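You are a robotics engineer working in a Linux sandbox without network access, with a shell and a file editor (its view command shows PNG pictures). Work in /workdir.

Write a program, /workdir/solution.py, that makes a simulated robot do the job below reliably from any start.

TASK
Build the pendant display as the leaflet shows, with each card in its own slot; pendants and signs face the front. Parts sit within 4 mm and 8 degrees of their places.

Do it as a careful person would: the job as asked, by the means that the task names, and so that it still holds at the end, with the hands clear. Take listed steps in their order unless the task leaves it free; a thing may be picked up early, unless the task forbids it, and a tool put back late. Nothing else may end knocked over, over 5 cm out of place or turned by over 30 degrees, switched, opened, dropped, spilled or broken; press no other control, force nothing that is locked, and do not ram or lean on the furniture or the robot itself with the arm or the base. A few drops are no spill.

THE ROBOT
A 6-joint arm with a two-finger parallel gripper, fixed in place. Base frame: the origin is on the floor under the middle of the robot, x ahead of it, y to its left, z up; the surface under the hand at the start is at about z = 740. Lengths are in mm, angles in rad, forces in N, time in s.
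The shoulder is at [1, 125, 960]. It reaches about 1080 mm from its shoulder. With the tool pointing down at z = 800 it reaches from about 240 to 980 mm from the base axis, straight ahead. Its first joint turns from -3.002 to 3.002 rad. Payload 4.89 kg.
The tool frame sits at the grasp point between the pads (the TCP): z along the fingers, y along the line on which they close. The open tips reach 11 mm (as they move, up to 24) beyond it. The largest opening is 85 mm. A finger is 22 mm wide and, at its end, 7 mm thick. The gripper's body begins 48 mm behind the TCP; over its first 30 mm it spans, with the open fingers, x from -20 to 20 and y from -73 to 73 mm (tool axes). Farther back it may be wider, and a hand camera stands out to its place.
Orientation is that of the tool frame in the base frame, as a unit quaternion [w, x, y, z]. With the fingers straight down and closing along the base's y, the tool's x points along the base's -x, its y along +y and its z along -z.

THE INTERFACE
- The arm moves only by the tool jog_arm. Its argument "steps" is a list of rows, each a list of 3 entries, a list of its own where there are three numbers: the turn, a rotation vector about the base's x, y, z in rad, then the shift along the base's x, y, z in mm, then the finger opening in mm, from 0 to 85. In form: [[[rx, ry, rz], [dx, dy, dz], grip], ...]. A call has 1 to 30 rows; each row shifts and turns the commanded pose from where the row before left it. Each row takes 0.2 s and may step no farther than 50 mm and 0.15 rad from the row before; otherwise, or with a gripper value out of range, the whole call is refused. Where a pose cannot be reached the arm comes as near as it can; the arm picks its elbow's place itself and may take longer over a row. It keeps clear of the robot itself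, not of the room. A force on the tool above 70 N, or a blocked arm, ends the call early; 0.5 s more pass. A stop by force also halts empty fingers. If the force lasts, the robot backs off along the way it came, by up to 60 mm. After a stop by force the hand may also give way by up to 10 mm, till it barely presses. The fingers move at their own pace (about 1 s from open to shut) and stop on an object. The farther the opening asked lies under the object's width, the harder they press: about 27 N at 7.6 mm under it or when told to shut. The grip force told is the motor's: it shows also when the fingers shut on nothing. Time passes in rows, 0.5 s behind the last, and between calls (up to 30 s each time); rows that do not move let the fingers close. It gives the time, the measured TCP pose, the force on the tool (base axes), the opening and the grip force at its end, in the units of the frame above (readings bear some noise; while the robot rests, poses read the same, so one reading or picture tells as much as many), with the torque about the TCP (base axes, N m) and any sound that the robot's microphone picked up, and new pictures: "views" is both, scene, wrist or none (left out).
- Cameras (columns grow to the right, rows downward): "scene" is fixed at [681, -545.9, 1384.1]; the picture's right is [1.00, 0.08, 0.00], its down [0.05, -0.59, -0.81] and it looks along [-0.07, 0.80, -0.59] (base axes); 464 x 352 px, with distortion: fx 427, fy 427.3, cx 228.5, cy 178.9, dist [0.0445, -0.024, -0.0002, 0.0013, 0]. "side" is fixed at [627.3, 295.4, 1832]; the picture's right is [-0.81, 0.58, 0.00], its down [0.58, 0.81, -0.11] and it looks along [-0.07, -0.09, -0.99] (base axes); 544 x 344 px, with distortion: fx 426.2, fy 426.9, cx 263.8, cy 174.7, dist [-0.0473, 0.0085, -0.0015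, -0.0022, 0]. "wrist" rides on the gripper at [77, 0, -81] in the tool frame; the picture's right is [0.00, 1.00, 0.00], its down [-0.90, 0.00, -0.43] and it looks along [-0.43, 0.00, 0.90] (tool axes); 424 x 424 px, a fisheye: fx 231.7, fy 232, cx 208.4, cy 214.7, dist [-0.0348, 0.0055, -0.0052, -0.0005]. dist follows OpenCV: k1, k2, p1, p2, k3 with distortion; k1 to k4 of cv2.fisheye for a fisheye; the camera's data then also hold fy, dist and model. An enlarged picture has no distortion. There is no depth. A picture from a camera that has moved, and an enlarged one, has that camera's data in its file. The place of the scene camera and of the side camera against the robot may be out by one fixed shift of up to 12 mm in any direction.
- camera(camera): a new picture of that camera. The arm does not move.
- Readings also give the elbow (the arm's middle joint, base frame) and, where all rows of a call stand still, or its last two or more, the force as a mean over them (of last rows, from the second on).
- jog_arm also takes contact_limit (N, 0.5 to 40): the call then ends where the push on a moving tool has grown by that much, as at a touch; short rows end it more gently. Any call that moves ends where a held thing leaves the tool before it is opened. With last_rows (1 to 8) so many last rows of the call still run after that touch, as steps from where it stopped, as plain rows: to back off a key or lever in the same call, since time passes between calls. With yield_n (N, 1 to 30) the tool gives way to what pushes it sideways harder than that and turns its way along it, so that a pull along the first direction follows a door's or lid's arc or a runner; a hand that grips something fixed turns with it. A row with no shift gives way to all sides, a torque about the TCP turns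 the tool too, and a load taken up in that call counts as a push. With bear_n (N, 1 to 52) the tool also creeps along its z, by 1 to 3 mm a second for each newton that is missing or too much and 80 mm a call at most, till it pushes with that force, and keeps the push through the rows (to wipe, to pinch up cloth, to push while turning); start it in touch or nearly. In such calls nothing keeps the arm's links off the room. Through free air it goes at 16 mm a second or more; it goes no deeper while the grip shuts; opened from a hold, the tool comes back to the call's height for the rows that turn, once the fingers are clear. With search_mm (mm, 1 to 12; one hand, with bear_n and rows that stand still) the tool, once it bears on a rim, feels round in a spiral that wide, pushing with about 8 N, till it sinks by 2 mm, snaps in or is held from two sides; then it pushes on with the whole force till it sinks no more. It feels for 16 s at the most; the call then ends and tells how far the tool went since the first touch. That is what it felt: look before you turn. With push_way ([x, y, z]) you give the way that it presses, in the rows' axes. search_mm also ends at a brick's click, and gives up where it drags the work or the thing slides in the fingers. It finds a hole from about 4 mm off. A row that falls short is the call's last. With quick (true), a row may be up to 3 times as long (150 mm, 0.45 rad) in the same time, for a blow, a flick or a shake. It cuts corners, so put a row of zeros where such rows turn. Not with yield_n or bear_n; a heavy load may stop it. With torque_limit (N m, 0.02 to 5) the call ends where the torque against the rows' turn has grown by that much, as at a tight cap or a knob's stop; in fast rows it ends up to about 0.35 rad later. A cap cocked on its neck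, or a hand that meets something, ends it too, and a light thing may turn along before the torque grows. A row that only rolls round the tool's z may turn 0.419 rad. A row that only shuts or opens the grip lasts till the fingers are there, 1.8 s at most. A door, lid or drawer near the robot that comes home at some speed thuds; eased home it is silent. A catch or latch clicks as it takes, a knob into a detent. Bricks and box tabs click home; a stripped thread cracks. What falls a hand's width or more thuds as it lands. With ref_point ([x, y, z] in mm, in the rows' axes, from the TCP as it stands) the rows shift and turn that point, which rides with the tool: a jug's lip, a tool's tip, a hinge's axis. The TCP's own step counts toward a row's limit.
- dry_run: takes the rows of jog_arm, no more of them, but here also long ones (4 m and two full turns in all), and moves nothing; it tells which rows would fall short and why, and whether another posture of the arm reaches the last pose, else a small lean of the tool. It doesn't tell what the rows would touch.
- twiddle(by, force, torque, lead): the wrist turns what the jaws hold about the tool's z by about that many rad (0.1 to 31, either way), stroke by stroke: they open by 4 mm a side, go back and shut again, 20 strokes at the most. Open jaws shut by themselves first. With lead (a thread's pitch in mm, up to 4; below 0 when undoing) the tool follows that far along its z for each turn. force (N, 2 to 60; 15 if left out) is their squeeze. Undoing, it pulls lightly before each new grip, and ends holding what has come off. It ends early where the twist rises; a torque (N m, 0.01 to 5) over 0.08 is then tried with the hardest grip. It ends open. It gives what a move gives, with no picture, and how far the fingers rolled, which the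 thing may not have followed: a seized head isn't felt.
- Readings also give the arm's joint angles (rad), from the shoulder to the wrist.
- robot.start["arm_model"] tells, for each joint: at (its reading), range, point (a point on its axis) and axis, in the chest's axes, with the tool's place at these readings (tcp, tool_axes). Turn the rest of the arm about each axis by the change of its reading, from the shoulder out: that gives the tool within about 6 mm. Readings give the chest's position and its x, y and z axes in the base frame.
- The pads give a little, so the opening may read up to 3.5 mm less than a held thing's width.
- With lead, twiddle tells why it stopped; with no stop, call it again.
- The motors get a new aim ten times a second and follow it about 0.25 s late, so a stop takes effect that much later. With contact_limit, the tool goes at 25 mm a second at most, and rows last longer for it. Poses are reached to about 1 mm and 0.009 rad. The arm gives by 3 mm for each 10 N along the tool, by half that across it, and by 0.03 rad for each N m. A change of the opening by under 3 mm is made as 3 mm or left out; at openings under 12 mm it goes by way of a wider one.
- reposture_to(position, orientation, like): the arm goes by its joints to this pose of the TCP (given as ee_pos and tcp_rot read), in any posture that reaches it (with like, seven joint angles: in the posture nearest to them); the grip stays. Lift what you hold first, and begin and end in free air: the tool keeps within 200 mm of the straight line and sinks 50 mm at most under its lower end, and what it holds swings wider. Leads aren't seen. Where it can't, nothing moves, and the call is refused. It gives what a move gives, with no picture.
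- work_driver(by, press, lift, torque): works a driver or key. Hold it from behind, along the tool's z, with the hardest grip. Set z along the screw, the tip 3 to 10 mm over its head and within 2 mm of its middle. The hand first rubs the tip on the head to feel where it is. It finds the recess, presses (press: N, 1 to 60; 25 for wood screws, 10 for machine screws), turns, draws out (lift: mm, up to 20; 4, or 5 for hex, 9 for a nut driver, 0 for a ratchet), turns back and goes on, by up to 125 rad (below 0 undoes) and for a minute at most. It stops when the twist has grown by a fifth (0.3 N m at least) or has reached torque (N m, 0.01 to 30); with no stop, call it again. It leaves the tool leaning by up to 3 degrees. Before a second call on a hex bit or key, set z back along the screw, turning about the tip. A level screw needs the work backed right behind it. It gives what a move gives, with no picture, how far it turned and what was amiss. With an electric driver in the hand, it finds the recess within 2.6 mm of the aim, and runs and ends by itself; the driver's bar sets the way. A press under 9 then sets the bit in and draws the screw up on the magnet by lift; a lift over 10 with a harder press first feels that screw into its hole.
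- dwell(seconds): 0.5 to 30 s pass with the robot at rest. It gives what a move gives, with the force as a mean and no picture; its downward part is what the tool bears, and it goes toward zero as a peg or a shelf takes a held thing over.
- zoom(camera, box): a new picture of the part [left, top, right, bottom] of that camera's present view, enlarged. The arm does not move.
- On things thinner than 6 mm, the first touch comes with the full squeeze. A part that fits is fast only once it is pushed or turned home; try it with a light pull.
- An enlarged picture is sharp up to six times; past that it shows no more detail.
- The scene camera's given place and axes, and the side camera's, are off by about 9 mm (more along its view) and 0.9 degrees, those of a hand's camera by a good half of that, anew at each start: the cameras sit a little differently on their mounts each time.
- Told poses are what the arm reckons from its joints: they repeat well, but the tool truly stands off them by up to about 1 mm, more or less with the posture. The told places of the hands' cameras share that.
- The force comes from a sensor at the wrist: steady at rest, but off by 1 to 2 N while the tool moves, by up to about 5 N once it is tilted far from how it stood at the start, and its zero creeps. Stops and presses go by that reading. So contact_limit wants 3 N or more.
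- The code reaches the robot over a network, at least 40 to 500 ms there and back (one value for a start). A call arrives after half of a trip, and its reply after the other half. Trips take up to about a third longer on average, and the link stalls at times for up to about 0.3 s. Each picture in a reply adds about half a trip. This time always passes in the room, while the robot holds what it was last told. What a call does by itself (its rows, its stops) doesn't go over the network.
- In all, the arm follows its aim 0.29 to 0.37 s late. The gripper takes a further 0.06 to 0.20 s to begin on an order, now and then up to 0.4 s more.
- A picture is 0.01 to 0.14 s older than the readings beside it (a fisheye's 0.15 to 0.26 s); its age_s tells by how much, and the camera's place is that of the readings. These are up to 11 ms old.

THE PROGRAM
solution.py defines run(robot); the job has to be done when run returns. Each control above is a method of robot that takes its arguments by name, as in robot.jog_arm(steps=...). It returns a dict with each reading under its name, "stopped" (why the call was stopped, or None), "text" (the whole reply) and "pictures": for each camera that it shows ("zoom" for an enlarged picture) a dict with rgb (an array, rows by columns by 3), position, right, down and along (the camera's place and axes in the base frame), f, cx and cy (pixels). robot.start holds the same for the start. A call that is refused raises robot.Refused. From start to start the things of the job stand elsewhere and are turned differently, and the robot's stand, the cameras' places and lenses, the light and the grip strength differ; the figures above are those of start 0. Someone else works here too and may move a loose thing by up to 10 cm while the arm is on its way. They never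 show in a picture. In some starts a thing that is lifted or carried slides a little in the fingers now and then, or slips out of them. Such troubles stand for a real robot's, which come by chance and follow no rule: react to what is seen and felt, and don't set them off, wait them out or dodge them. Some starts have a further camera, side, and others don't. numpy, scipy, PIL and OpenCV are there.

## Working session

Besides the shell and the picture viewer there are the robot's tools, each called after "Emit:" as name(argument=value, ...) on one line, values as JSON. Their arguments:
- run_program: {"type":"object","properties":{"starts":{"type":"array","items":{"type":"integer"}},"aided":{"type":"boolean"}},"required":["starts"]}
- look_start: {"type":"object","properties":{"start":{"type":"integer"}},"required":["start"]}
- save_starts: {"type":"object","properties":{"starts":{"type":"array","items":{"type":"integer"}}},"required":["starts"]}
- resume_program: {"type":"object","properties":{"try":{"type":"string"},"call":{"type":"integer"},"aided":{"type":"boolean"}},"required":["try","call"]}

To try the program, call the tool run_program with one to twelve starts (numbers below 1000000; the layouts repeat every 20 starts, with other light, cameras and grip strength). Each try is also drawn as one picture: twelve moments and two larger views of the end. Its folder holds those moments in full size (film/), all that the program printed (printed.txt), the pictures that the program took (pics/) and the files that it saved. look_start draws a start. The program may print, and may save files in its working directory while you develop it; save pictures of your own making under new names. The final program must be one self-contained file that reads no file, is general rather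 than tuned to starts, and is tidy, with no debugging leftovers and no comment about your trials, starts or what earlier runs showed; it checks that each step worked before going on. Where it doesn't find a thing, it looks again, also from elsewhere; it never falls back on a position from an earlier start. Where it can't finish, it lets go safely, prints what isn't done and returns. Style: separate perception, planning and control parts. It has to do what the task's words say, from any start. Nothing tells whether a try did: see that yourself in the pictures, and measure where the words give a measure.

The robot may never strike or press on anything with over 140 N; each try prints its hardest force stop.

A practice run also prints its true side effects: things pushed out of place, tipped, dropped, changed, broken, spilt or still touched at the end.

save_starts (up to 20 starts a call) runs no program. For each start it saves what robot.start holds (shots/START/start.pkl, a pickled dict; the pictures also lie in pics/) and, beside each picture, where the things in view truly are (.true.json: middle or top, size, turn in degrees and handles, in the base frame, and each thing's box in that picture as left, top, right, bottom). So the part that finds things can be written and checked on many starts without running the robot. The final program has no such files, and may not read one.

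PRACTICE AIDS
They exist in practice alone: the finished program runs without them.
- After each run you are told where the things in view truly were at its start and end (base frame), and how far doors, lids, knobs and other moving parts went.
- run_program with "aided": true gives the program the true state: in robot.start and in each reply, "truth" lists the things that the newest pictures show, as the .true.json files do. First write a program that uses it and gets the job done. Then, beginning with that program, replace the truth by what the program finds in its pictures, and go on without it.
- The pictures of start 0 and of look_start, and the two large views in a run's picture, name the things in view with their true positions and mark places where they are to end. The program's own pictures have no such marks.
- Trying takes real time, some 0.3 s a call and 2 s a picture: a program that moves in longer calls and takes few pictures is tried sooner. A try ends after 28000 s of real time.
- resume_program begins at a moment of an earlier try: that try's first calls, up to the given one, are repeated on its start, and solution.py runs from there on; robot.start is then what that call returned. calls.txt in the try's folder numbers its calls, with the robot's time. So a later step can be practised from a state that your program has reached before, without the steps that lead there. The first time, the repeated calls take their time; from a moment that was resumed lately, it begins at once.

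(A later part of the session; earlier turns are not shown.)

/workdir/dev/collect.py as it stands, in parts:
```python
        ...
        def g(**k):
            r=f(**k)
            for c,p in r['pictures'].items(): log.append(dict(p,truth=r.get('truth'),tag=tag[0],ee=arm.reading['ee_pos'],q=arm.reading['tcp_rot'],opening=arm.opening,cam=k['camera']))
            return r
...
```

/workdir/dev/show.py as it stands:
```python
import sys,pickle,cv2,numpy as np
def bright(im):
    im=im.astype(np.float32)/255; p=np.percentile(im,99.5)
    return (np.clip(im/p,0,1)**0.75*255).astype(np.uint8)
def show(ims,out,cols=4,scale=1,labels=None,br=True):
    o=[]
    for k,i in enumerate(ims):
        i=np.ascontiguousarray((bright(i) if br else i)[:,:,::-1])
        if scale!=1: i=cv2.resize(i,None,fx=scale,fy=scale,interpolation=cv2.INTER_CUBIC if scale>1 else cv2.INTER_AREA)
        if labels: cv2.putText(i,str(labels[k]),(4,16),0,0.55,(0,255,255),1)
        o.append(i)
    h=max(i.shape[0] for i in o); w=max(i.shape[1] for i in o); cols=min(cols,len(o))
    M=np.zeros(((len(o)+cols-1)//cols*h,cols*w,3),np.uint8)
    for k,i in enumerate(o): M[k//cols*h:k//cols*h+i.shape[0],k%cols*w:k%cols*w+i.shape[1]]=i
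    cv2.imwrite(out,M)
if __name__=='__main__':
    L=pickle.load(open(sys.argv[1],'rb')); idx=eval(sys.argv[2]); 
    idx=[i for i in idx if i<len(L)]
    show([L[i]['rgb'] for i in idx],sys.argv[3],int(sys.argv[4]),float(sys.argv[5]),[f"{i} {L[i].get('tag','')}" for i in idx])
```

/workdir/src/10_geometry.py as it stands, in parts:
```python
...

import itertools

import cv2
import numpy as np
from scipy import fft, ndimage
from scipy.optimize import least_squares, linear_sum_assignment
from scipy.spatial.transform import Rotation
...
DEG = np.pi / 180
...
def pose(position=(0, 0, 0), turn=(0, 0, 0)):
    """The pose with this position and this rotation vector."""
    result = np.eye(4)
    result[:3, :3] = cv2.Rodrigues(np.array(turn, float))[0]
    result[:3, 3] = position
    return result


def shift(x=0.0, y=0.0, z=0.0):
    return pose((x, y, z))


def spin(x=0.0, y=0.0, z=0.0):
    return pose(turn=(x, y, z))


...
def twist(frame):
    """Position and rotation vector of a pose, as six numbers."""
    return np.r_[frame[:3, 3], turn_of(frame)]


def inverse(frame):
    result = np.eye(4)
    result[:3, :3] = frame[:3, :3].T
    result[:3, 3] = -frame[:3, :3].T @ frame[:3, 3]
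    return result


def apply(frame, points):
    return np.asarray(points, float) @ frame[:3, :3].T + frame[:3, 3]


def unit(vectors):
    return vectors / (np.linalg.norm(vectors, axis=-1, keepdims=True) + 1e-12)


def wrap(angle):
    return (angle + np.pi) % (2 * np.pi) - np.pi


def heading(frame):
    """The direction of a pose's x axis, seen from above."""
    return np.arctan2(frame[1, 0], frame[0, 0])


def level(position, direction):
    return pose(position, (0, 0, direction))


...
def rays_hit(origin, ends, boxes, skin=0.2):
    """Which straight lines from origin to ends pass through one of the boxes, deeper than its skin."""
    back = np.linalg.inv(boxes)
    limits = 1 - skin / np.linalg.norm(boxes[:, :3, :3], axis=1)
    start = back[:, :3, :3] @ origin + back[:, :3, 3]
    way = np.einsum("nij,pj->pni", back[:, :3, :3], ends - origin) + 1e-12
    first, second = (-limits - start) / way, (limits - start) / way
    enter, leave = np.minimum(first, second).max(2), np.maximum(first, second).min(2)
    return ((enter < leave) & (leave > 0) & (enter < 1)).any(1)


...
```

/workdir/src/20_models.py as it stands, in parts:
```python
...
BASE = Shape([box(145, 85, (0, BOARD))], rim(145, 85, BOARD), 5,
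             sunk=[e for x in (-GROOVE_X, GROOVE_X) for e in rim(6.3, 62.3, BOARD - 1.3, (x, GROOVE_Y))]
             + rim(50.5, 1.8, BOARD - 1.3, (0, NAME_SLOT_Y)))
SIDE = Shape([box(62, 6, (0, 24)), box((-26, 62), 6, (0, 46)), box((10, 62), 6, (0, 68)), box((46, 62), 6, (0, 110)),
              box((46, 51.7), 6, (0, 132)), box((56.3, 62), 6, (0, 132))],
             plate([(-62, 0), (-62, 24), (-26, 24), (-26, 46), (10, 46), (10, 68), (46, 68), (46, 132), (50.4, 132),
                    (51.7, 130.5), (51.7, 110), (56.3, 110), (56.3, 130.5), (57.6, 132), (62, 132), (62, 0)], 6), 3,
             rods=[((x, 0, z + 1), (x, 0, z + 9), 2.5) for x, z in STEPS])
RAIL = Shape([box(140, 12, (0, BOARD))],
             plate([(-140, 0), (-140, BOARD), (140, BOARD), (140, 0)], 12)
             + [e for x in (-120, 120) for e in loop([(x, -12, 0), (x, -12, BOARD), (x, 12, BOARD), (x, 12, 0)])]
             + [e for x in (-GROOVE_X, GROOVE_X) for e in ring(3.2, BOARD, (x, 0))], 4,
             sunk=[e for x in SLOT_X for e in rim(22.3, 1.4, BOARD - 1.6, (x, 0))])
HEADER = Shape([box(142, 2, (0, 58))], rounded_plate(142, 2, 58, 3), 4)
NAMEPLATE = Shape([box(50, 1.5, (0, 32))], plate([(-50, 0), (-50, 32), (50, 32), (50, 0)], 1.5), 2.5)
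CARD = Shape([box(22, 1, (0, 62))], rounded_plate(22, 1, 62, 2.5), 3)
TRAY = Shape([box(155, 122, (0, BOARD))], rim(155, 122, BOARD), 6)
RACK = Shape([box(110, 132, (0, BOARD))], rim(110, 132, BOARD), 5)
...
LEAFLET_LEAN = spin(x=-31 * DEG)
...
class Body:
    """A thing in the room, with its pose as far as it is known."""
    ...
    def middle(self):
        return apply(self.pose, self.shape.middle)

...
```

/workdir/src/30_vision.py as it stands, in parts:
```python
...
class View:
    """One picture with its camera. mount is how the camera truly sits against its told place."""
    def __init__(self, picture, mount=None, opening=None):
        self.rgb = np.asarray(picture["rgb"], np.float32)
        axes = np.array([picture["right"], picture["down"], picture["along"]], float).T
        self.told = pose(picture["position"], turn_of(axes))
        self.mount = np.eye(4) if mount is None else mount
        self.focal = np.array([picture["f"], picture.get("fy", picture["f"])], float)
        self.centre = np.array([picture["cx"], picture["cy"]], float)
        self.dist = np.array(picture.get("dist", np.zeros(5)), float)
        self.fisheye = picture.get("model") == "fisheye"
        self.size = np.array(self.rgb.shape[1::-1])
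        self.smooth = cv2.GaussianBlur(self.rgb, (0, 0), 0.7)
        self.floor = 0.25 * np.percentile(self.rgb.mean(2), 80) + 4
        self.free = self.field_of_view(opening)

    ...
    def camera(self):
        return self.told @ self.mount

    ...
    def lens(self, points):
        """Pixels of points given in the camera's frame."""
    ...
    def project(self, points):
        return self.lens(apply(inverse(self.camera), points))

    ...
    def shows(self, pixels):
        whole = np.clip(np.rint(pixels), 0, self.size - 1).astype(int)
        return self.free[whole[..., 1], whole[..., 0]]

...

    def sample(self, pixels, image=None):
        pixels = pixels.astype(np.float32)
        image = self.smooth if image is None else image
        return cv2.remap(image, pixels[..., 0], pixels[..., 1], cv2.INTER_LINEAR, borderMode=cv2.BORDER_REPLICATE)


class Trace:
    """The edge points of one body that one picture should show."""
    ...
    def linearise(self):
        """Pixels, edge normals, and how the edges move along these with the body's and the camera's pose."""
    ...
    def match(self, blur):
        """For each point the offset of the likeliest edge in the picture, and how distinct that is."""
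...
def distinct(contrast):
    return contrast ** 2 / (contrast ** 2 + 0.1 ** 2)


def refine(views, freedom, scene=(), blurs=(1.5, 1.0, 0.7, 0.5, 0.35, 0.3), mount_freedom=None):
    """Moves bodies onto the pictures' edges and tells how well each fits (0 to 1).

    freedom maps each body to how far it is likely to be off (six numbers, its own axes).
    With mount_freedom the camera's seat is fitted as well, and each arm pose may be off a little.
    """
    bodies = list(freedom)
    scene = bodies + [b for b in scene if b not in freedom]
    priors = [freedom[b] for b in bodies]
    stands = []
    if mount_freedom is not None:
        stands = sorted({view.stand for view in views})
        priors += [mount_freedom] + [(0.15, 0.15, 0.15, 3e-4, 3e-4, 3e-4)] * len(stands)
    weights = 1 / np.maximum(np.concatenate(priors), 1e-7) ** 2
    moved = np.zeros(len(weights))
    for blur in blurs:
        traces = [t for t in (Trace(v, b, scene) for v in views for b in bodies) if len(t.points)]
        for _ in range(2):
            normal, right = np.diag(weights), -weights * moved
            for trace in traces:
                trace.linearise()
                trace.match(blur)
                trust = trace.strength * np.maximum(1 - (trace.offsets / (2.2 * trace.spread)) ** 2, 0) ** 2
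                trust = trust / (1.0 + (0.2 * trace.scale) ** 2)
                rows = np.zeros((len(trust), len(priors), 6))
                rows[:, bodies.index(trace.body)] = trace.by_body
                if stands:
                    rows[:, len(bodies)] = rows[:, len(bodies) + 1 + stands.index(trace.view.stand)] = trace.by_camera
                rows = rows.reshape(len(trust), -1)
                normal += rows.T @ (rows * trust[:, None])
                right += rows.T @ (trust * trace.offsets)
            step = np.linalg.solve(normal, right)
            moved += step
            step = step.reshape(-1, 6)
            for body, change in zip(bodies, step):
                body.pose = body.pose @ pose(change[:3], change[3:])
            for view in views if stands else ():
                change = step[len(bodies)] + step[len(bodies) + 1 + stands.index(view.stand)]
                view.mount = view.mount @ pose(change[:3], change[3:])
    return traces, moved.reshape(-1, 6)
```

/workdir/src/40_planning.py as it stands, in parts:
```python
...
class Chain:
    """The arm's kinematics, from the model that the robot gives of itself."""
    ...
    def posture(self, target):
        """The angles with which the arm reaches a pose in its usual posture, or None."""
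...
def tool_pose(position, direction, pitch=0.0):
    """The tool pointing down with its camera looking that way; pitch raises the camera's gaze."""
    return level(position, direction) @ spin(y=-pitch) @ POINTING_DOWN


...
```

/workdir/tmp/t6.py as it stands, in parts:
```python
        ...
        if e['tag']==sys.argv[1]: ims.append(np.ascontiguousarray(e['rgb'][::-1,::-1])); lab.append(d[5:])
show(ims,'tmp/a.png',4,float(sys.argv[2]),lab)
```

```bash
cd /workdir && cat > dev/truth.py <<'E'

def truth_bodies(T):
    """dev only: bodies from the truth list"""
    out=[]
    for t in T:
        c=np.array(t['centre']); n=t['name']; yaw=t['yaw']*DEG
        sh={'display base':BASE,'stepped side':SIDE,'slotted rail':RAIL,'header sign':HEADER,'brass nameplate':NAMEPLATE}.get(n,CARD if 'card' in n else None)
        if sh is None: continue
        if sh is SIDE: yaw+=np.pi/2
        f=level(c,yaw)@spin(x=(np.pi/2 if t['tilt']>60 else 0))@shift(*-sh.middle)
        out.append(Body(n,sh,f))
    return out
E
cat > tmp/t9.py <<'E'
exec(open('dev/load.py').read()); exec(open('dev/truth.py').read())
np.set_printoptions(precision=2)
def grid(xs,ys,z): return np.array([(x,y,z) for x in xs for y in ys],float)
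res={}
for d in sorted(glob.glob('runs/00[56]_start*')):
    k=d.split('start')[1]; L=pickle.load(open(d+'/log.pkl','rb'))
    T=pickle.load(open('runs/006_start%s/log.pkl'%k,'rb'))[0]['truth'] if '006' in d else None
    if T is None: continue
    B=truth_bodies(T); g=lambda n:[b for b in B if b.name==n]
    V=[View(e,opening=85) for e in L[:3]]
    def table(v):
        im=v.smooth; r,gg,b=im.transpose(2,0,1); m=(gg>1.05*r)&(gg>20)&(b<gg*1.15)&(r>0.5*gg)&v.free
        return np.median(im[m],0)
    h=g('header sign')[0]; tray=h.pose@spin(z=np.pi)@shift(0,102,-4)
    rack=g('brass nameplate')[0].pose@shift(0,110,-17)
    P={'base':(V[1],apply(g('display base')[0].pose,grid(range(-100,101,20),range(-50,71,20),18))),
       'tray':(V[0],apply(tray,grid(range(-140,141,20),(-28,-22,-75),18))),
       'rack':(V[2],apply(rack,grid(range(-100,101,10),(-88,-82,-40),18))),
       'rail':(V[0],apply(g('slotted rail')[1].pose,grid(range(-110,111,10),(-7,7),18))),
       'ends':(V[0],apply(g('slotted rail')[1].pose,grid((-130,130),(-7,7),18))),
       'head':(V[0],apply(h.pose,grid(range(-130,131,10),(0,),50)))}
    for n,(v,p) in P.items():
        b=Body('r',RAIL,g('slotted rail')[1].pose)
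        if n in('rail','ends'):
            refine([v],{b:(5,5,.1,1e-3,1e-3,.02)},blurs=(5,3,2,1)); p=apply(b.pose@inverse(g('slotted rail')[1].pose),p)
        c=np.log((v.sample(v.project(p)[None])[0]+2)/(table(v)+2)); f=np.c_[c[:,0]-c[:,1],c[:,2]-c[:,1],c[:,1]]
        res.setdefault(n,[]).append((k,np.median(f,0),np.percentile(f,84,0)/2-np.percentile(f,16,0)/2))
for n,r in res.items():
    print(n)
    for x in r: print('  ',*x)
E
python3 tmp/t9.py
```

```text
base
   10 [ 0.74 -0.76 -0.45] [0.04 0.28 0.1 ]
   13 [ 0.72 -1.07 -0.38] [0.03 0.25 0.09]
   15 [ 0.66 -0.6  -0.46] [0.04 0.2  0.14]
   2 [ 0.83 -0.77 -0.32] [0.04 0.31 0.07]
   3 [ 0.78 -0.93 -0.38] [0.03 0.26 0.1 ]
   8 [ 0.71 -0.88 -0.47] [0.05 0.24 0.1 ]
tray
   10 [ 0.48 -0.45  0.05] [0.03 0.16 0.24]
   13 [ 0.46 -0.38  0.32] [0.03 0.15 0.24]
   15 [ 0.43 -0.33  0.08] [0.03 0.1  0.21]
   2 [ 0.56 -0.58 -0.17] [0.03 0.21 0.2 ]
   3 [ 0.52 -0.64 -0.25] [0.03 0.24 0.19]
   8 [ 0.47 -0.41  0.06] [0.09 0.27 0.52]
rack
   10 [ 0.5  -0.3   0.24] [0.02 0.08 0.12]
   13 [ 0.44 -0.24  0.37] [0.01 0.08 0.12]
   15 [ 0.42 -0.25  0.27] [0.02 0.03 0.1 ]
   2 [ 0.61 -0.41  0.19] [0.01 0.07 0.12]
   3 [ 0.5  -0.27  0.27] [0.01 0.06 0.11]
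   8 [ 0.45 -0.29  0.11] [0.02 0.09 0.18]
rail
   10 [ 0.38 -0.18  0.52] [0.01 0.06 0.09]
   13 [ 0.37 -0.13  0.71] [0.02 0.06 0.1 ]
   15 [ 0.34 -0.19  0.52] [0.02 0.04 0.09]
   2 [ 0.51 -0.52 -0.02] [0.07 0.44 0.56]
   3 [ 0.41 -0.17  0.56] [0.02 0.05 0.08]
   8 [ 0.38 -0.24  0.64] [0.01 0.04 0.06]
ends
   10 [ 0.7  -0.83 -0.55] [0.05 0.39 0.14]
   13 [ 0.67 -0.94 -0.28] [0.04 0.45 0.14]
   15 [ 0.66 -0.79 -0.57] [0.05 0.4  0.19]
   2 [ 0.69 -0.73 -0.6 ] [0.12 0.17 0.21]
   3 [ 0.7  -0.88 -0.48] [0.05 0.41 0.17]
   8 [ 0.65 -0.7  -0.46] [0.02 0.25 0.04]
head
   10 [ 1.05 -0.37 -0.89] [0.13 0.25 0.29]
   13 [ 1.08 -0.45 -0.7 ] [0.12 0.28 0.21]
   15 [ 0.8  -0.16 -0.46] [0.07 0.15 0.1 ]
   2 [ 0.63 -0.47 -0.26] [0.03 0.13 0.07]
   3 [ 1.35 -0.54 -1.06] [0.08 0.31 0.17]
   8 [ 0.9  -1.18 -0.9 ] [0.07 0.28 0.17]
```

```bash
cd /workdir && cat > tmp/t10.py <<'E'
exec(open('dev/load.py').read()); exec(open('dev/truth.py').read())
import json
np.set_printoptions(precision=0)
pol=lambda p:"(%4.0f %4.0f°)"%(np.hypot(*p[:2]),np.degrees(np.arctan2(p[1],p[0])))
for k in range(20):
    s=pickle.load(open('shots/%d/start.pkl'%k,'rb'))
    T=[]
    for f in glob.glob('shots/%d/pics/*.true.json'%k):
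        j=json.load(open(f)); j=j if isinstance(j,list) else j.get('things',j)
        T+=j
    g=lambda n:[np.array(t['centre']) for t in T if t['name']==n]
    p=s['pictures']['scene']; o=np.array(p['position']); a=np.array(p['along']); c=o+a*(750-o[2])/a[2]
    ch=Chain(s); far=max([np.array(t['centre']) for t in T if 'card' in t['name']],key=lambda q:np.hypot(*q[:2]))
    reach=[[int(ch.posture(tool_pose((far[0],far[1],z),d,pt*DEG)) is not None) for pt in (0,10,20)] for z,d in ((815,-45*DEG),(900,-45*DEG))]
    print(k,'hand',pol(s['ee_pos']),int(s['ee_pos'][2]),'aim',pol(c),'hdr',pol(g('header sign')[0]),'base',pol(g('display base')[0]),'far',pol(far),'sh',np.array(s['chest position']),reach)
E
python3 tmp/t10.py
```

```text
0 hand ( 546   37°) 985 aim ( 685   27°) hdr ( 614   38°) base ( 677   18°) far ( 961    3°) sh [  0.  -0. 960.] [[1, 1, 1], [0, 1, 1]]
1 hand ( 513  -21°) 1090 aim ( 589   22°) hdr ( 484   37°) base ( 582   18°) far ( 868   -1°) sh [  0.  -0. 960.] [[1, 1, 1], [1, 1, 1]]
2 hand ( 508  -12°) 1058 aim ( 655   13°) hdr ( 586   28°) base ( 701   10°) far ( 984   -2°) sh [  0.   0. 960.] [[0, 1, 1], [0, 1, 1]]
3 hand ( 561   20°) 981 aim ( 574    8°) hdr ( 476   30°) base ( 585   12°) far ( 887   -6°) sh [  0.  -0. 960.] [[1, 1, 1], [1, 1, 1]]
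4 hand ( 502    2°) 998 aim ( 563   27°) hdr ( 461   42°) base ( 523   21°) far ( 817   -0°) sh [ -0.   0. 960.] [[1, 1, 1], [1, 1, 1]]
5 hand ( 608  -32°) 1005 aim ( 643   18°) hdr ( 524   32°) base ( 602   12°) far ( 913   -3°) sh [  0.  -0. 960.] [[1, 1, 1], [1, 1, 1]]
6 hand ( 560   24°) 989 aim ( 693   26°) hdr ( 611   43°) base ( 703   27°) far ( 929    6°) sh [  0.   0. 960.] [[1, 1, 1], [1, 1, 1]]
7 hand ( 512   48°) 1039 aim ( 642   34°) hdr ( 611   48°) base ( 651   30°) far ( 892    8°) sh [  0.  -0. 960.] [[1, 1, 1], [1, 1, 1]]
8 hand ( 560   23°) 999 aim ( 575   16°) hdr ( 461   42°) base ( 575   23°) far ( 803   -1°) sh [ -0.   0. 960.] [[1, 1, 1], [1, 1, 1]]
9 hand ( 613   -3°) 1055 aim ( 551   30°) hdr ( 460   49°) base ( 543   28°) far ( 770    2°) sh [ -0.   0. 960.] [[1, 1, 1], [1, 1, 1]]
10 hand ( 641   33°) 1045 aim ( 715   38°) hdr ( 660   47°) base ( 691   30°) far ( 925   10°) sh [ -0.  -0. 960.] [[1, 1, 1], [1, 1, 1]]
11 hand ( 482   -9°) 1070 aim ( 658   18°) hdr ( 528   32°) base ( 610   14°) far ( 908   -3°) sh [ -0.   0. 960.] [[1, 1, 1], [1, 1, 1]]
12 hand ( 502   22°) 1073 aim ( 649   36°) hdr ( 611   48°) base ( 649   30°) far ( 886    8°) sh [  0.   0. 960.] [[1, 1, 1], [1, 1, 1]]
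13 hand ( 560   25°) 996 aim ( 552    9°) hdr ( 491   25°) base ( 630    9°) far ( 915   -7°) sh [ -0.   0. 960.] [[1, 1, 1], [1, 1, 1]]
14 hand ( 560    9°) 996 aim ( 566   27°) hdr ( 561   48°) base ( 620   28°) far ( 845    6°) sh [  0.  -0. 960.] [[1, 1, 1], [1, 1, 1]]
15 hand ( 613  -19°) 1073 aim ( 643   14°) hdr ( 576   33°) base ( 653   15°) far ( 946   -1°) sh [  0.  -0. 960.] [[1, 1, 1], [1, 1, 1]]
16 hand ( 628   41°) 1034 aim ( 594   14°) hdr ( 547   32°) base ( 668   17°) far ( 951   -1°) sh [ -0.   0. 960.] [[1, 1, 1], [1, 1, 1]]
17 hand ( 510   -1°) 1017 aim ( 439   12°) hdr ( 465   36°) base ( 569   18°) far ( 841   -4°) sh [ -0.   0. 960.] [[1, 1, 1], [1, 1, 1]]
18 hand ( 612   -1°) 1033 aim ( 644   20°) hdr ( 617   38°) base ( 680   18°) far ( 951    3°) sh [ -0.   0. 960.] [[1, 1, 1], [1, 1, 1]]
19 hand ( 540   28°) 985 aim ( 574   17°) hdr ( 524   32°) base ( 648   10°) far ( 913   -3°) sh [  0.   0. 960.] [[1, 1, 1], [1, 1, 1]]
```

```bash
cd /workdir && python3 - <<'E'
s=open('src/30_vision.py').read()
s=s.replace('''    def sample(self, pixels, image=None):''','''    @functools.cached_property
    def edges(self):
        return edge_field(self.smooth, self.floor) * self.free[..., None]

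    @functools.cached_property
    def table_colour(self):
        """The colour of the table, which is the least red of the large surfaces."""
        colours = self.smooth[self.free & (self.smooth[..., 1] > 0.5 * self.floor)] + 2
        redness = colours[:, 0] / colours[:, 1]
        low, high = np.percentile(redness, (5, 30))
        return np.median(colours[(redness >= low) & (redness <= high)], 0)

    def sample(self, pixels, image=None):''')
s=s.replace('''def refine(views''','''def edge_field(colours, floor):
    """At each pixel the doubled direction across the edge there, as long as that edge is distinct."""
    across, down = (cv2.Sobel(colours, cv2.CV_32F, *way, scale=0.25) for way in ((1, 0), (0, 1)))
    xx, yy, xy = (across ** 2).sum(2), (down ** 2).sum(2), (across * down).sum(2)
    return np.dstack([xx - yy, 2 * xy]) / (xx + yy + (0.1 * (colours.mean(2) + floor)) ** 2)[..., None]


def doubled(normals):
    x, y = normals[..., 0], normals[..., 1]
    return np.stack([x * x - y * y, 2 * x * y], -1)


def search(views, body, scene, spans, cell):
    """Tries a grid of moves up to spans (six numbers, own axes) about the body's middle and takes the best."""
    size = (body.shape.high - body.shape.low) / 2
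    strides = cell / np.r_[1, 1, 1, [np.hypot(size[i - 1], size[i - 2]) for i in range(3)]]
    moves = np.array(list(itertools.product(*(np.arange(-n, n + 1) for n in np.rint(spans / strides))))) * strides
    turns = Rotation.from_rotvec(moves[:, 3:]).as_matrix()
    scores = -0.5 * ((moves / np.maximum(spans, 1e-9)) ** 2).sum(1)
    for view in views:
        trace = Trace(view, body, scene)
        if not len(trace.points):
            continue
        trace.linearise()
        field = cv2.GaussianBlur(view.edges, (0, 0), max(0.4 * cell * np.median(trace.scale), 0.5))
        points = (trace.points - body.shape.middle) @ turns.transpose(0, 2, 1) + moves[:, None, :3]
        pixels = view.project(apply(body.pose, points + body.shape.middle))
        scores += np.einsum("kni,ni->k", view.sample(pixels, field), doubled(trace.normals))
    best = moves[scores.argmax()]
    body.pose = body.pose @ pose(body.shape.middle + best[:3], best[3:]) @ shift(*-body.shape.middle)


def support(views, body, scene):
    """The share of a body's edge points that the pictures bear out, of those that they should show."""
    found = []
    for view in views:
        trace = Trace(view, body, scene)
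        if len(trace.points):
            trace.linearise()
            trace.match(0.3)
            found.extend(trace.strength * (np.abs(trace.offsets) < trace.spread))
    return sum(found) / (len(found) + 5)


def refine(views''')
s=s.replace('''"""Moves bodies onto the pictures' edges and tells how well each fits (0 to 1).''','''"""Moves bodies onto the pictures' edges, and gives how far each has been moved.''')
s=s.replace("    return traces, moved.reshape(-1, 6)","    return moved.reshape(-1, 6)")
open('src/30_vision.py','w').write(s)
s=open('src/10_geometry.py').read()
s=s.replace("import itertools\n","import functools\nimport itertools\n").replace("from scipy import fft, ndimage\n","")
open('src/10_geometry.py','w').write(s)
E
cat > src/35_finding.py <<'E'

# ======================================================================
# Perception: finding things on the table, and telling the cards apart
# ======================================================================

# Colours against the table's: log of red over green, log of blue over green, log of brightness.
MATERIALS = {"table": (0.03, 0.0, 0.05), "dark": (0.77, -0.8, -0.35), "pale": (0.51, -0.32, 0.25),
             "cream": (0.41, -0.18, 0.62), "red": (1.25, -0.45, -0.8), "paper": (0.29, 0.15, 0.85),
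             "yellow": (0.5, -1.5, 0.4)}


def tints(colours, reference):
    red, green, blue = np.moveaxis(np.log((colours + 2) / reference), -1, 0)
    return np.stack([red - green, blue - green, green], -1)


def materials(colours, reference):
    """How likely each of the materials is for these colours."""
    misses = (tints(colours, reference)[..., None, :] - np.float32(list(MATERIALS.values()))) / (0.13, 0.35, 0.33)
    likely = np.exp(-0.5 * (misses ** 2).sum(-1))
    return likely / (likely.sum(-1, keepdims=True) + 0.003)


def spots(xs, ys, z):
    return np.array([(x, y, z) for x in np.atleast_1d(xs) for y in np.atleast_1d(ys)], float)


def border(x, y, z):
    """Points round a level rectangle."""
    return np.r_[spots(np.linspace(-0.9, 0.9, 7) * x, (-y, y), z), spots((-x, x), np.linspace(-0.9, 0.9, 7) * y, z)]


def outline(x, y, z, ends=7):
    """The clues that a level rectangle gives: edges along x, and edges along y."""
    return [("along", spots(np.linspace(-0.9, 0.9, 9) * x, (-y, y), z)),
            ("across", spots((-x, x), np.linspace(-0.8, 0.8, ends) * y, z))]


def board_clues(shape, material):
    x, y, z = shape.high
    return outline(x, y, z) + [(material, border(x - 8, y - 8, z)), ("table", border(x + 22, y + 22, z))]


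def rail_clues(half, height):
    return outline(140, half, height, 2)[:1] + outline(120, half, height, 2)[1:] + [
        ("cream", spots(np.linspace(-112, 112, 9), (4.5 - half, half - 4.5), height)),
        ("dark", spots((-135, -125), (4 - half, half - 4), height)),
        ("dark", spots((125, 135), (4 - half, half - 4), height))]


def sheet_spots(xs, heights):
    return apply(LEAFLET_LEAN, spots(xs, heights, 0)[:, [0, 2, 1]])


BASE_CLUES = board_clues(BASE, "dark")
TRAY_CLUES = board_clues(TRAY, "pale cream")
RACK_CLUES = board_clues(RACK, "pale cream")
LEAFLET_CLUES = [("along", sheet_spots(np.linspace(-200, 200, 15), 0)),
                 ("paper", sheet_spots(np.linspace(-200, 200, 9), 10)),
                 ("paper", sheet_spots((-203, 203), (10, 50, 100))),
                 ("table", spots(np.linspace(-200, 200, 9), -12, 0))]


class TopView:
    """Pictures laid flat on level planes, where things are looked for by their clues: edges and materials."""

    CELL, MARGIN = 3.0, 80

    def __init__(self, views, centre, reach):
        self.views, self.count = views, 2 * round(reach / self.CELL)
        ticks = (np.arange(self.count + 2 * self.MARGIN) - self.count // 2 - self.MARGIN) * self.CELL
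        self.grid = np.stack(np.meshgrid(ticks, ticks), -1) + centre[:2]
        self.places = self.grid[self.MARGIN:-self.MARGIN, self.MARGIN:-self.MARGIN]
        self.layers = {}

    def layer(self, height):
        """Edges and materials at that height, taken mostly from the pictures that look down most steeply."""
        height = round(height)
        if height not in self.layers:
            points = np.dstack([self.grid, np.full(self.grid.shape[:2], height)])
            total, weights = 0, 1e-3
            for view in self.views:
                pixels = view.project(points)
                colours = view.sample(pixels)
                weight = (view.shows(pixels) * unit(view.camera[:3, 3] - points)[..., 2] ** 8)[..., None]
                clues = np.dstack([edge_field(colours, view.floor), materials(colours, view.table_colour)])
                total, weights = total + weight * clues, weights + weight
            maps = cv2.GaussianBlur(np.float32(total / weights), (0, 0), 0.7)
            self.layers[height] = dict(zip(["straight", "slanting", *MATERIALS], cv2.split(maps)))
        return self.layers[height]

    def evidence(self, clue, height, direction):
        layer = self.layer(height)
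        if clue in ("along", "across"):
            angle = 2 * direction + (np.pi if clue == "along" else 0)
            return cv2.addWeighted(layer["straight"], np.cos(angle), layer["slanting"], np.sin(angle), 0)
        return sum(layer[name] for name in clue.split())

    def find(self, clues, floor, directions, wanted=1):
        """The likeliest poses, with their scores, for a thing that stands at the height floor."""
        best, turned = np.zeros((2, self.count, self.count), np.float32)
        for direction in directions:
            score = np.ones_like(best)
            for clue, points in clues:
                total = np.zeros_like(best)
                cells = np.rint(apply(spin(z=direction), points)[:, :2] / self.CELL).astype(int) + self.MARGIN
                for height in np.unique(points[:, 2]):
                    image = self.evidence(clue, floor + height, direction)
                    for column, row in cells[points[:, 2] == height]:
                        total += image[row:row + self.count, column:column + self.count]
                score *= np.maximum(total / len(points), 0) + 0.05
            turned[score > best] = direction
            best = np.maximum(best, score)
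        found = []
        for _ in range(wanted):
            at = np.unravel_index(best.argmax(), best.shape)
            found.append((best[at] ** (1 / len(clues)), level((*self.places[at], floor), turned[at])))
            best[np.linalg.norm(self.places - self.places[at], axis=2) < 20] = 0
        return found


HALF_TURN = np.arange(0, 180, 2) * DEG
FULL_TURN = np.arange(0, 360, 3) * DEG
E
cat > tmp/t11.py <<'E'
exec(open('dev/load.py').read()); exec(open('dev/truth.py').read())
import time,json
np.set_printoptions(precision=1)
def truth(k):
    T=[]
    for f in glob.glob('shots/%s/pics/*.true.json'%k):
        j=json.load(open(f)); j=j if isinstance(j,list) else j.get('things',j)
        T+=[t for t in j if t['centre'] not in [u['centre'] for u in T]]
    return truth_bodies(T)
ims=[]
for d in sorted(glob.glob('runs/00[56]_start*')):
    k=d.split('start')[1]; L=pickle.load(open(d+'/log.pkl','rb'))
    B=truth(k); g=lambda n:[b for b in B if b.name==n]
    V=[View(e,opening=85) for e in L[:3]]
    tray=g('header sign')[0].pose@spin(z=np.pi)@shift(0,102,-4); rack=g('brass nameplate')[0].pose@shift(0,110,-17); base=g('display base')[0].pose
    t0=time.time(); tv=TopView(V,base[:3,3],560); print(k)
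    for n,cl,T in (('base',BASE_CLUES,base),('tray',TRAY_CLUES,tray),('rack',RACK_CLUES,rack)):
        F=tv.find(cl,740,HALF_TURN,6); print('  ',n,[(round(s,2),int(np.linalg.norm(f[:2,3]-T[:2,3]))) for s,f in F],np.degrees(wrap(2*(heading(F[0][1])-heading(T)))/2).round(1))
    F=tv.find(LEAFLET_CLUES,740,FULL_TURN,3); print('   leaf',[(round(s,2),f[:2,3].round(),round(heading(f)/DEG)) for s,f in F])
    R=[]
    for fl in (740,758):
        for half,h in ((12,18),(9,24)):
            R+=[(s,f,fl,h) for s,f in tv.find(rail_clues(half,h),fl,HALF_TURN,5)]
    R.sort(key=lambda r:-r[0])
    print('   rails',[(round(s,2),fl,h,*min((int(np.linalg.norm(f[:2,3]-b.middle[:2])),i) for i,b in enumerate(g('slotted rail')))) for s,f,fl,h in R[:14]],round(time.time()-t0))
    l=tv.layer(758); im=np.dstack([l['dark']*0.5+l['red']+l['cream']+l['pale']*0.8+l['paper']+l['yellow'],l['table']*0.5+l['dark']*0.25+l['cream']+l['pale']*0.6+l['paper']+l['yellow'],l['paper']+l['cream']*0.6+l['pale']*0.3+0.4*l['table']])
    ims.append((np.clip(im,0,1)*255).astype(np.uint8)[::-1][60:-60,60:-60])
show(ims,'tmp/a.png',4,1,br=False)
E
python3 tmp/t11.py 2>&1 | sed 's/np.float32//g;s/np.float64//g'
```

```text
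0
   base [((0.87), 6), ((0.71), 27), ((0.63), 21), ((0.58), 27), ((0.57), 13), ((0.53), 46)] 1.0
   tray [((0.69), 9), ((0.62), 73), ((0.61), 595), ((0.6), 633), ((0.6), 599), ((0.59), 55)] -1.0
   rack [((0.9), 7), ((0.63), 27), ((0.6), 13), ((0.59), 28), ((0.59), 40), ((0.59), 37)] -1.0
   leaf [((0.67), array([780., 365.]), -45), ((0.6), array([795., 350.]), -45), ((0.57), array([768., 383.]), -45)]
   rails [((0.69), 758, 24, 9, 1), ((0.63), 740, 24, 9, 0), ((0.6), 740, 24, 11, 2), ((0.57), 758, 18, 13, 0), ((0.56), 758, 18, 9, 1), ((0.53), 740, 18, 9, 0), ((0.53), 758, 24, 16, 0), ((0.47), 758, 18, 12, 2), ((0.42), 758, 24, 15, 2), ((0.41), 758, 24, 51, 1), ((0.41), 740, 24, 13, 1), ((0.41), 740, 24, 53, 1), ((0.4), 740, 24, 38, 1), ((0.4), 758, 24, 49, 1)] 6
1
   base [((0.89), 4), ((0.74), 19), ((0.66), 25), ((0.64), 21), ((0.59), 19), ((0.57), 315)] 0.0
   tray [((0.8), 5), ((0.6), 17), ((0.59), 633), ((0.59), 598), ((0.59), 25), ((0.58), 598)] -1.0
   rack [((0.92), 4), ((0.68), 23), ((0.67), 22), ((0.64), 32), ((0.62), 32), ((0.62), 36)] -1.0
   leaf [((0.54), array([642., 402.]), -54), ((0.54), array([630., 420.]), -54), ((0.46), array([618., 438.]), -54)]
   rails [((0.75), 758, 24, 3, 1), ((0.71), 758, 24, 5, 0), ((0.7), 758, 24, 2, 2), ((0.62), 758, 18, 5, 1), ((0.62), 758, 18, 3, 0), ((0.56), 758, 18, 7, 2), ((0.51), 758, 24, 17, 1), ((0.5), 758, 24, 22, 2), ((0.5), 740, 24, 17, 2), ((0.5), 740, 24, 5, 0), ((0.49), 740, 24, 5, 1), ((0.48), 758, 18, 18, 1), ((0.46), 740, 24, 13, 2), ((0.45), 740, 18, 22, 2)] 6
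10
   base [((0.9), 3), ((0.66), 18), ((0.66), 21), ((0.66), 24), ((0.56), 21), ((0.51), 345)] -0.0
   tray [((0.75), 4), ((0.68), 17), ((0.6), 25), ((0.59), 630), ((0.58), 596), ((0.58), 630)] -1.0
   rack [((0.94), 2), ((0.66), 20), ((0.63), 27), ((0.63), 26), ((0.63), 22), ((0.6), 30)] -1.0
   leaf [((0.65), array([764., 476.]), -45), ((0.55), array([740., 500.]), -45), ((0.52), array([782., 467.]), -42)]
   rails [((0.73), 758, 24, 3, 1), ((0.69), 758, 24, 2, 0), ((0.65), 758, 18, 3, 1), ((0.59), 758, 18, 2, 0), ((0.52), 758, 24, 24, 1), ((0.49), 740, 24, 2, 0), ((0.49), 740, 24, 3, 1), ((0.49), 758, 18, 24, 1), ((0.45), 740, 24, 2, 2), ((0.44), 740, 18, 15, 0), ((0.42), 740, 24, 21, 1), ((0.42), 758, 24, 46, 1), ((0.39), 740, 24, 39, 1), ((0.39), 740, 18, 7, 1)] 6
13
   base [((0.72), 3), ((0.69), 21), ((0.68), 23), ((0.54), 340), ((0.52), 48), ((0.52), 22)] -1.0
   tray [((0.81), 3), ((0.62), 53), ((0.6), 24), ((0.59), 630), ((0.58), 75), ((0.56), 20)] 1.0
   rack [((0.9), 1), ((0.63), 29), ((0.62), 26), ((0.62), 20), ((0.61), 31), ((0.59), 22)] -0.0
   leaf [((0.77), array([667., 294.]), -48), ((0.66), array([682., 273.]), -48), ((0.65), array([655., 312.]), -51)]
   rails [((0.62), 758, 18, 4, 1), ((0.61), 740, 24, 2, 1), ((0.59), 740, 24, 2, 0), ((0.58), 758, 24, 7, 1), ((0.57), 758, 24, 4, 0), ((0.57), 740, 24, 2, 2), ((0.56), 758, 18, 5, 0), ((0.56), 758, 24, 23, 1), ((0.53), 758, 18, 2, 2), ((0.51), 758, 24, 2, 2), ((0.47), 758, 18, 21, 1), ((0.45), 740, 24, 24, 2), ((0.43), 740, 18, 2, 1), ((0.43), 740, 18, 7, 2)] 6
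15
   base [((0.8), 6), ((0.69), 25), ((0.67), 21), ((0.55), 25), ((0.53), 17), ((0.52), 326)] -0.0
   tray [((0.79), 7), ((0.65), 24), ((0.64), 36), ((0.6), 629), ((0.58), 627), ((0.58), 594)] 1.0
   rack [((0.93), 4), ((0.65), 33), ((0.65), 16), ((0.64), 30), ((0.62), 26), ((0.61), 27)] -1.0
   leaf [((0.74), array([673., 385.]), -48), ((0.62), array([709., 346.]), -48), ((0.61), array([694., 361.]), -48)]
   rails [((0.7), 758, 24, 7, 1), ((0.69), 758, 24, 8, 0), ((0.66), 758, 18, 5, 1), ((0.62), 758, 18, 5, 0), ((0.53), 758, 24, 25, 1), ((0.51), 740, 24, 8, 0), ((0.49), 740, 24, 14, 1), ((0.47), 740, 18, 11, 0), ((0.47), 740, 18, 14, 1), ((0.46), 758, 18, 25, 1), ((0.44), 740, 24, 4, 2), ((0.43), 758, 24, 48, 1), ((0.4), 740, 24, 42, 1), ((0.39), 740, 24, 99, 2)] 6
2
   base [((0.91), 6), ((0.69), 21), ((0.68), 20), ((0.66), 15), ((0.6), 296), ((0.59), 26)] 0.0
   tray [((0.74), 6), ((0.62), 27), ((0.61), 36), ((0.6), 583), ((0.59), 584), ((0.57), 613)] -1.0
   rack [((0.93), 6), ((0.65), 33), ((0.63), 25), ((0.62), 23), ((0.61), 27), ((0.6), 38)] 0.0
   leaf [((0.57), array([761., 346.]), -54), ((0.52), array([752., 364.]), -54), ((0.48), array([728., 391.]), -54)]
   rails [((0.73), 758, 24, 8, 1), ((0.72), 758, 24, 5, 2), ((0.69), 758, 24, 7, 0), ((0.63), 758, 18, 5, 1), ((0.6), 758, 18, 5, 2), ((0.6), 758, 18, 8, 0), ((0.55), 758, 24, 24, 1), ((0.54), 758, 24, 24, 0), ((0.52), 740, 18, 16, 0), ((0.5), 740, 24, 5, 2), ((0.49), 740, 24, 13, 0), ((0.49), 740, 24, 16, 1), ((0.47), 758, 18, 24, 0), ((0.46), 758, 18, 24, 1)] 6
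3
   base [((0.87), 4), ((0.7), 21), ((0.66), 22), ((0.6), 24), ((0.58), 16), ((0.57), 43)] 0.0
   tray [((0.75), 7), ((0.63), 21), ((0.6), 603), ((0.59), 635), ((0.59), 599), ((0.57), 635)] -1.0
   rack [((0.93), 3), ((0.68), 31), ((0.65), 24), ((0.63), 32), ((0.61), 25), ((0.59), 20)] 0.0
   leaf [((0.61), array([743., 209.]), -33), ((0.55), array([770., 194.]), -33), ((0.52), array([788., 182.]), -33)]
   rails [((0.72), 758, 24, 7, 2), ((0.72), 758, 24, 8, 1), ((0.7), 758, 24, 8, 0), ((0.61), 758, 18, 5, 1), ((0.6), 758, 18, 5, 0), ((0.58), 758, 18, 5, 2), ((0.52), 758, 24, 20, 1), ((0.52), 758, 24, 21, 2), ((0.49), 740, 24, 9, 2), ((0.49), 740, 24, 7, 0), ((0.48), 740, 18, 10, 0), ((0.48), 758, 18, 23, 1), ((0.46), 740, 24, 22, 2), ((0.46), 758, 18, 23, 2)] 6
8
   base [((0.85), 12), ((0.68), 18), ((0.62), 30), ((0.59), 18), ((0.58), 39), ((0.54), 12)] -1.0
   tray [((0.7), 15), ((0.6), 601), ((0.59), 636), ((0.59), 600), ((0.58), 13), ((0.56), 633)] -1.0
   rack [((0.85), 11), ((0.64), 29), ((0.6), 35), ((0.59), 19), ((0.58), 30), ((0.58), 44)] -1.0
   leaf [((0.67), array([578., 371.]), -45), ((0.61), array([560., 389.]), -45), ((0.6), array([593., 356.]), -45)]
   rails [((0.67), 758, 24, 7, 1), ((0.62), 758, 24, 8, 0), ((0.61), 758, 24, 8, 2), ((0.49), 758, 18, 15, 0), ((0.47), 758, 18, 11, 1), ((0.47), 740, 24, 23, 0), ((0.46), 740, 24, 21, 1), ((0.45), 740, 24, 374, 2), ((0.45), 758, 18, 11, 2), ((0.44), 740, 18, 371, 2), ((0.44), 758, 18, 368, 2), ((0.43), 758, 24, 58, 1), ((0.43), 740, 24, 188, 1), ((0.43), 758, 24, 368, 2)] 6
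```

View /workdir/tmp/a.png

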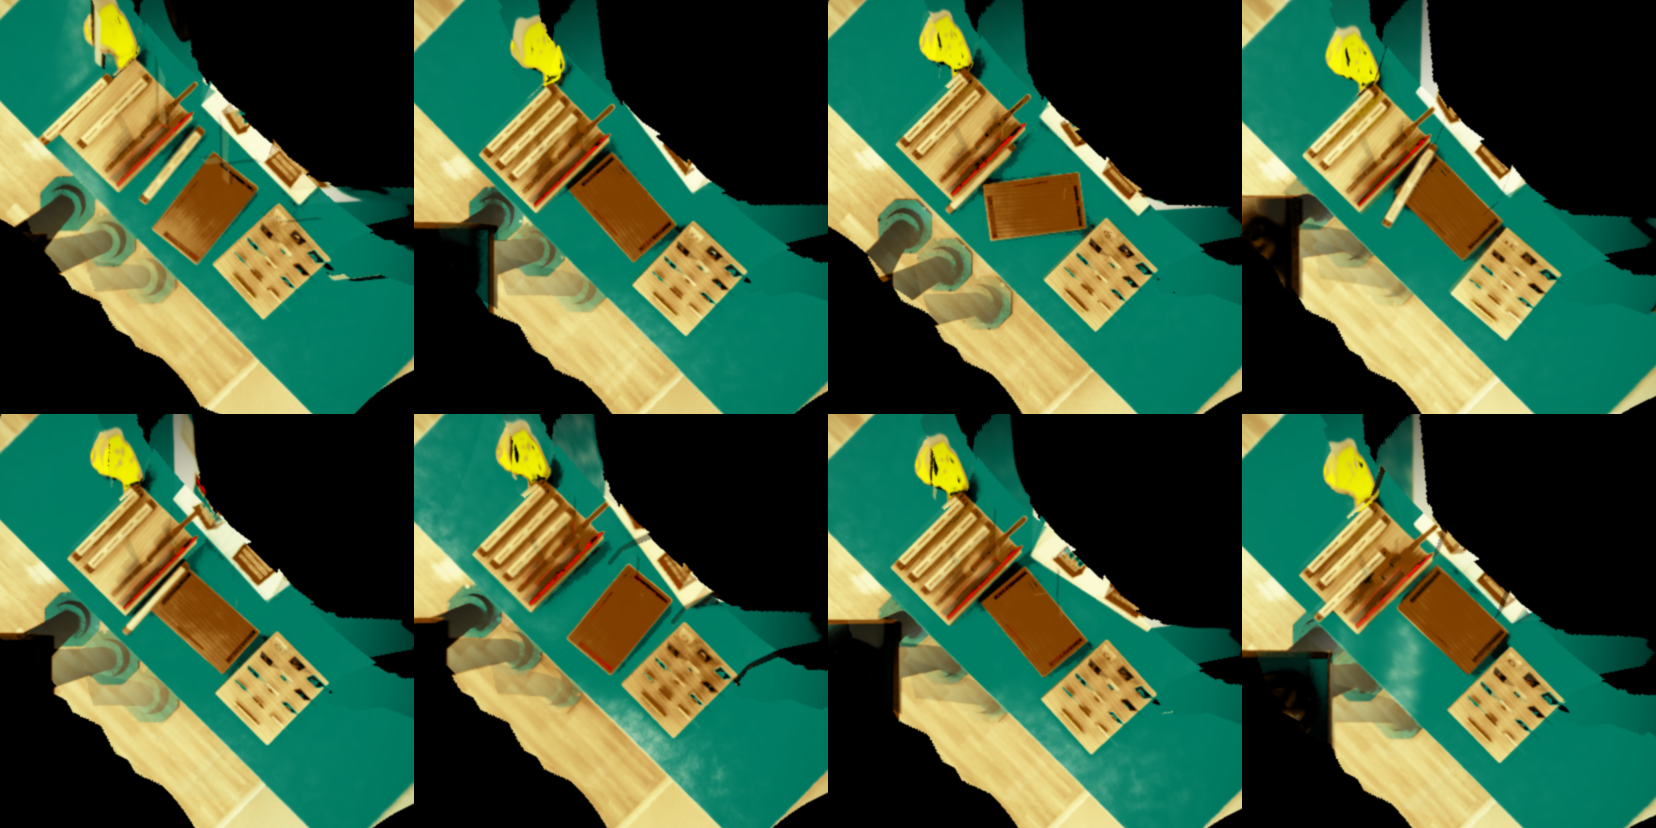

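```bash
cd /workdir && cat >> src/35_finding.py <<'E'


def resting(body, shove, sink, lean, turn):
    """Six numbers in the body's own axes: this much along the table and up, this much tilt and turn."""
    upness = np.abs(body.pose[2, :3]) > 0.7
    return np.r_[np.where(upness, sink, shove), np.where(upness, turn, lean)]


def freedom_of(body):
    """How far a thing at rest may be off, once it is roughly found; flat things may lean in their slots."""
    freedom = resting(body, 2.0, 0.3, 0.002, 0.02)
    if body.shape in (CARD, NAMEPLATE, HEADER):
        freedom[3] = 0.05
    return freedom


def locate(views, body, scene, reach=0.0):
    """Fits a thing at rest that is within reach of where it is thought to be, and gives its support."""
    if reach:
        turn = min(0.12, 1.2 * reach / body.shape.high[0])
        search(views, body, scene, resting(body, reach, 0, 0, turn), max(1.0, reach / 7))
    refine(views, {body: freedom_of(body)}, scene)
    return support(views, body, scene)


def best_of(views, guesses, scene, reach=0.0):
    """Of several guesses for one thing, the one that fits best, with its support."""
    return max(((locate(views, guess, scene, reach), guess) for guess in guesses), key=lambda fit: fit[0])


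def calibrate(views, base):
    """Finds how the camera sits on the hand, from pictures of the base from several sides. Gives that mount."""
    corners, seen = BASE.corners[1::2], []
    for view in views:
        fits = []
        for turn in (0, np.pi):
            guess = base.at(base.pose @ spin(z=turn))
            search([view], guess, (), np.array([24, 24, 0, 0, 0, 0.05]), 2.0)
            refine([view], {guess: (5, 5, 5, 0.01, 0.01, 0.02)}, blurs=(4, 3, 2, 1.5, 1, 0.7, 0.5))
            fits.append((support([view], guess, ()), guess.pose))
        seen.append(fits)
    side = np.argmax([sum(fits[i][0] for fits in seen) for i in (0, 1)])
    seen = [fits[side][1] for fits in seen]

    def misses(x):
        mount, points = pose(x[:3], x[3:6]), apply(level(x[6:9], x[9]), corners)
        errors = [v.lens(apply(inverse(v.told @ mount), points)) - v.project(apply(frame, corners))
                  for v, frame in zip(views, seen)]
        return np.r_[np.ravel(errors), x[:3] / 8, x[3:6] / 0.015]

    x = least_squares(misses, np.r_[np.zeros(6), seen[0][:3, 3], heading(seen[0])], loss="soft_l1").x
    mount, base.pose = pose(x[:3], x[3:6]), level(x[6:9], x[9])
    for view in views:
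        view.mount = mount
    moved = refine(views, {base: (2, 2, 2, 1e-4, 1e-4, 0.01)}, mount_freedom=(2, 2, 2, 0.006, 0.006, 0.006))
    mount = mount @ pose(moved[1, :3], moved[1, 3:])
    for view in views:
        view.mount = mount
    return mount
E
python3 - <<'E'
s=open('/workdir/src/30_vision.py').read()
s=s.replace('''    stands = []
    if mount_freedom is not None:
        stands = sorted({view.stand for view in views})
        priors += [mount_freedom] + [(0.15, 0.15, 0.15, 3e-4, 3e-4, 3e-4)] * len(stands)
''','''    stands = [] if mount_freedom is None else list(views)
    if stands:
        priors += [mount_freedom] + [(0.15, 0.15, 0.15, 3e-4, 3e-4, 3e-4)] * len(stands)
''')
s=s.replace("stands.index(trace.view.stand)","stands.index(trace.view)").replace("for view in views if stands else ():","for view in stands:").replace("stands.index(view.stand)","stands.index(view)")
open('/workdir/src/30_vision.py','w').write(s)
E
cat >> dev/load.py <<'E'
exec(open('/workdir/dev/truth.py').read())
import time,json
def truth(k):
    T=[]
    for f in glob.glob('/workdir/shots/%s/pics/*.true.json'%(int(k)%20)):
        j=json.load(open(f)); j=j if isinstance(j,list) else j.get('things',j)
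        T+=[t for t in j if t['centre'] not in [u['centre'] for u in T]]
    return truth_bodies(T)
E
cat > tmp/t12.py <<'E'
exec(open('dev/load.py').read())
np.set_printoptions(precision=2)
out={}
for d in sorted(glob.glob('runs/00[56]_start*')):
    k=d.split('start')[1]; L=pickle.load(open(d+'/log.pkl','rb'))
    B=truth(k); g=lambda n:[b for b in B if b.name==n]; T=g('display base')[0].pose
    V=[View(e,opening=85) for e in L]; t0=time.time()
    tv=TopView(V[:3],T[:3,3],60); base=Body('base',BASE,tv.find(BASE_CLUES,740,HALF_TURN)[0][1])
    M=calibrate(V[3:6],base); V=[View(e,M,85) for e in L]
    print(k,twist(M)*[1,1,1,1000,1000,1000],twist(inverse(T)@base.pose)*[1,1,1,57,57,57],np.array([support([v],base,()) for v in V[:6]]),np.array([support([v],base.at(base.pose@spin(z=np.pi)),()) for v in V[3:6]]),round(time.time()-t0,1))
    r=[]
    for v in V[:6]:
        b=base.at(base.pose); refine([v],{b:(2,2,.01,1e-5,1e-5,.02)}); r.append(twist(inverse(base.pose)@b.pose)[[0,1,5]]*[1,1,140])
    print('    ',*r)
    out[k]=(M,base.pose)
pickle.dump(out,open('tmp/cal.pkl','wb'))
E
python3 tmp/t12.py
```

```text
0 [-0.72  7.08 12.16  2.4  -3.89 -0.22] [ 0.99 -0.21 -0.37 -0.   -0.    0.11] [0.66 0.81 0.87 0.91 0.91 0.86] [0.71 0.75 0.68] 1.4
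     [2.8  1.19 0.07] [ 1.3   1.08 -0.03] [ 0.39  1.6  -0.2 ] [0.15 0.01 0.09] [-0.17 -0.1  -0.08] [0.02 0.1  0.  ]
1 [0.15 2.14 2.94 9.39 1.27 4.17] [ 1.81 -0.16 -0.12  0.   -0.   -0.68] [0.75 0.86 0.91 0.94 0.93 0.86] [0.74 0.77 0.68] 1.2
     [ 2.44 -2.7  -0.29] [ 1.9  -1.19 -0.12] [1.87 0.69 0.04] [ 0.01  0.06 -0.04] [ 0.06  0.09 -0.09] [ 0.15 -0.02  0.11]
10 [  0.07   3.96  -0.36   4.16 -10.06   2.41] [-1.88  0.48  1.16  0.    0.   -0.67] [0.9  0.87 0.92 0.86 0.94 0.92] [0.7  0.75 0.74] 1.2
     [ 0.99  2.21 -0.27] [ 0.08  1.6  -0.16] [-0.78  1.19 -0.05] [-0.   -0.08 -0.01] [-0.11 -0.08  0.06] [-0.06  0.08 -0.06]
13 [  4.57   0.9   -0.98   5.3  -11.17  -1.35] [-2.38  0.38 -3.65  0.   -0.   -0.04] [0.7  0.48 0.34 0.63 0.54 0.72] [0.49 0.48 0.59] 1.2
     [ 2.72 -2.1  -0.05] [ 2.93 -2.35 -0.02] [ 3.85 -2.2  -0.23] [0.02 0.48 0.  ] [ 1.76 -0.37 -0.51] [-0.27 -0.02  0.14]
15 [-2.69  0.53  1.83 -7.04 -0.38  2.32] [-1.26 -0.54  0.25  0.    0.    0.15] [0.81 0.79 0.83 0.88 0.93 0.86] [0.72 0.77 0.7 ] 1.1
     [ 1.14 -1.4  -0.38] [ 0.81 -1.27 -0.13] [ 0.12 -1.03 -0.28] [ 0.01  0.21 -0.03] [ 0.17 -0.24 -0.14] [-0.3   0.01  0.1 ]
2 [-6.67 -2.23  1.54 -5.94 -0.74  7.31] [ 0.82 -0.58  1.82  0.   -0.    0.08] [0.86 0.88 0.89 0.94 0.92 0.86] [0.74 0.75 0.69] 1.3
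     [ 1.09  0.81 -0.06] [ 0.82  1.02 -0.09] [ 0.17  1.71 -0.12] [-0.01  0.03  0.09] [ 0.03  0.01 -0.04] [ 0.01 -0.   -0.09]
3 [-0.45  3.2   5.68 -4.27 -2.43  6.56] [ 0.52  0.83 -0.12  0.   -0.   -0.48] [0.79 0.86 0.94 0.94 0.95 0.88] [0.75 0.78 0.72] 1.3
     [ 1.55 -2.57 -0.17] [ 1.49 -1.07 -0.14] [ 1.68  0.42 -0.05] [ 0.01  0.25 -0.01] [ 0.23 -0.17 -0.16] [-0.17 -0.03  0.15]
8 [  4.22 -19.93   7.09 -35.56   2.55  -4.69] [ 0.27 -1.03 -3.57 -0.    0.    0.07] [0.4  0.54 0.63 0.61 0.67 0.67] [0.52 0.56 0.5 ] 1.1
     [ 4.19  2.06 -0.54] [-1.04 -0.69  0.39] [-1.68 -0.32 -0.08] [-0.02 -0.11 -0.05] [-0.04  0.01  0.17] [-0.03 -0.01 -0.08]
```

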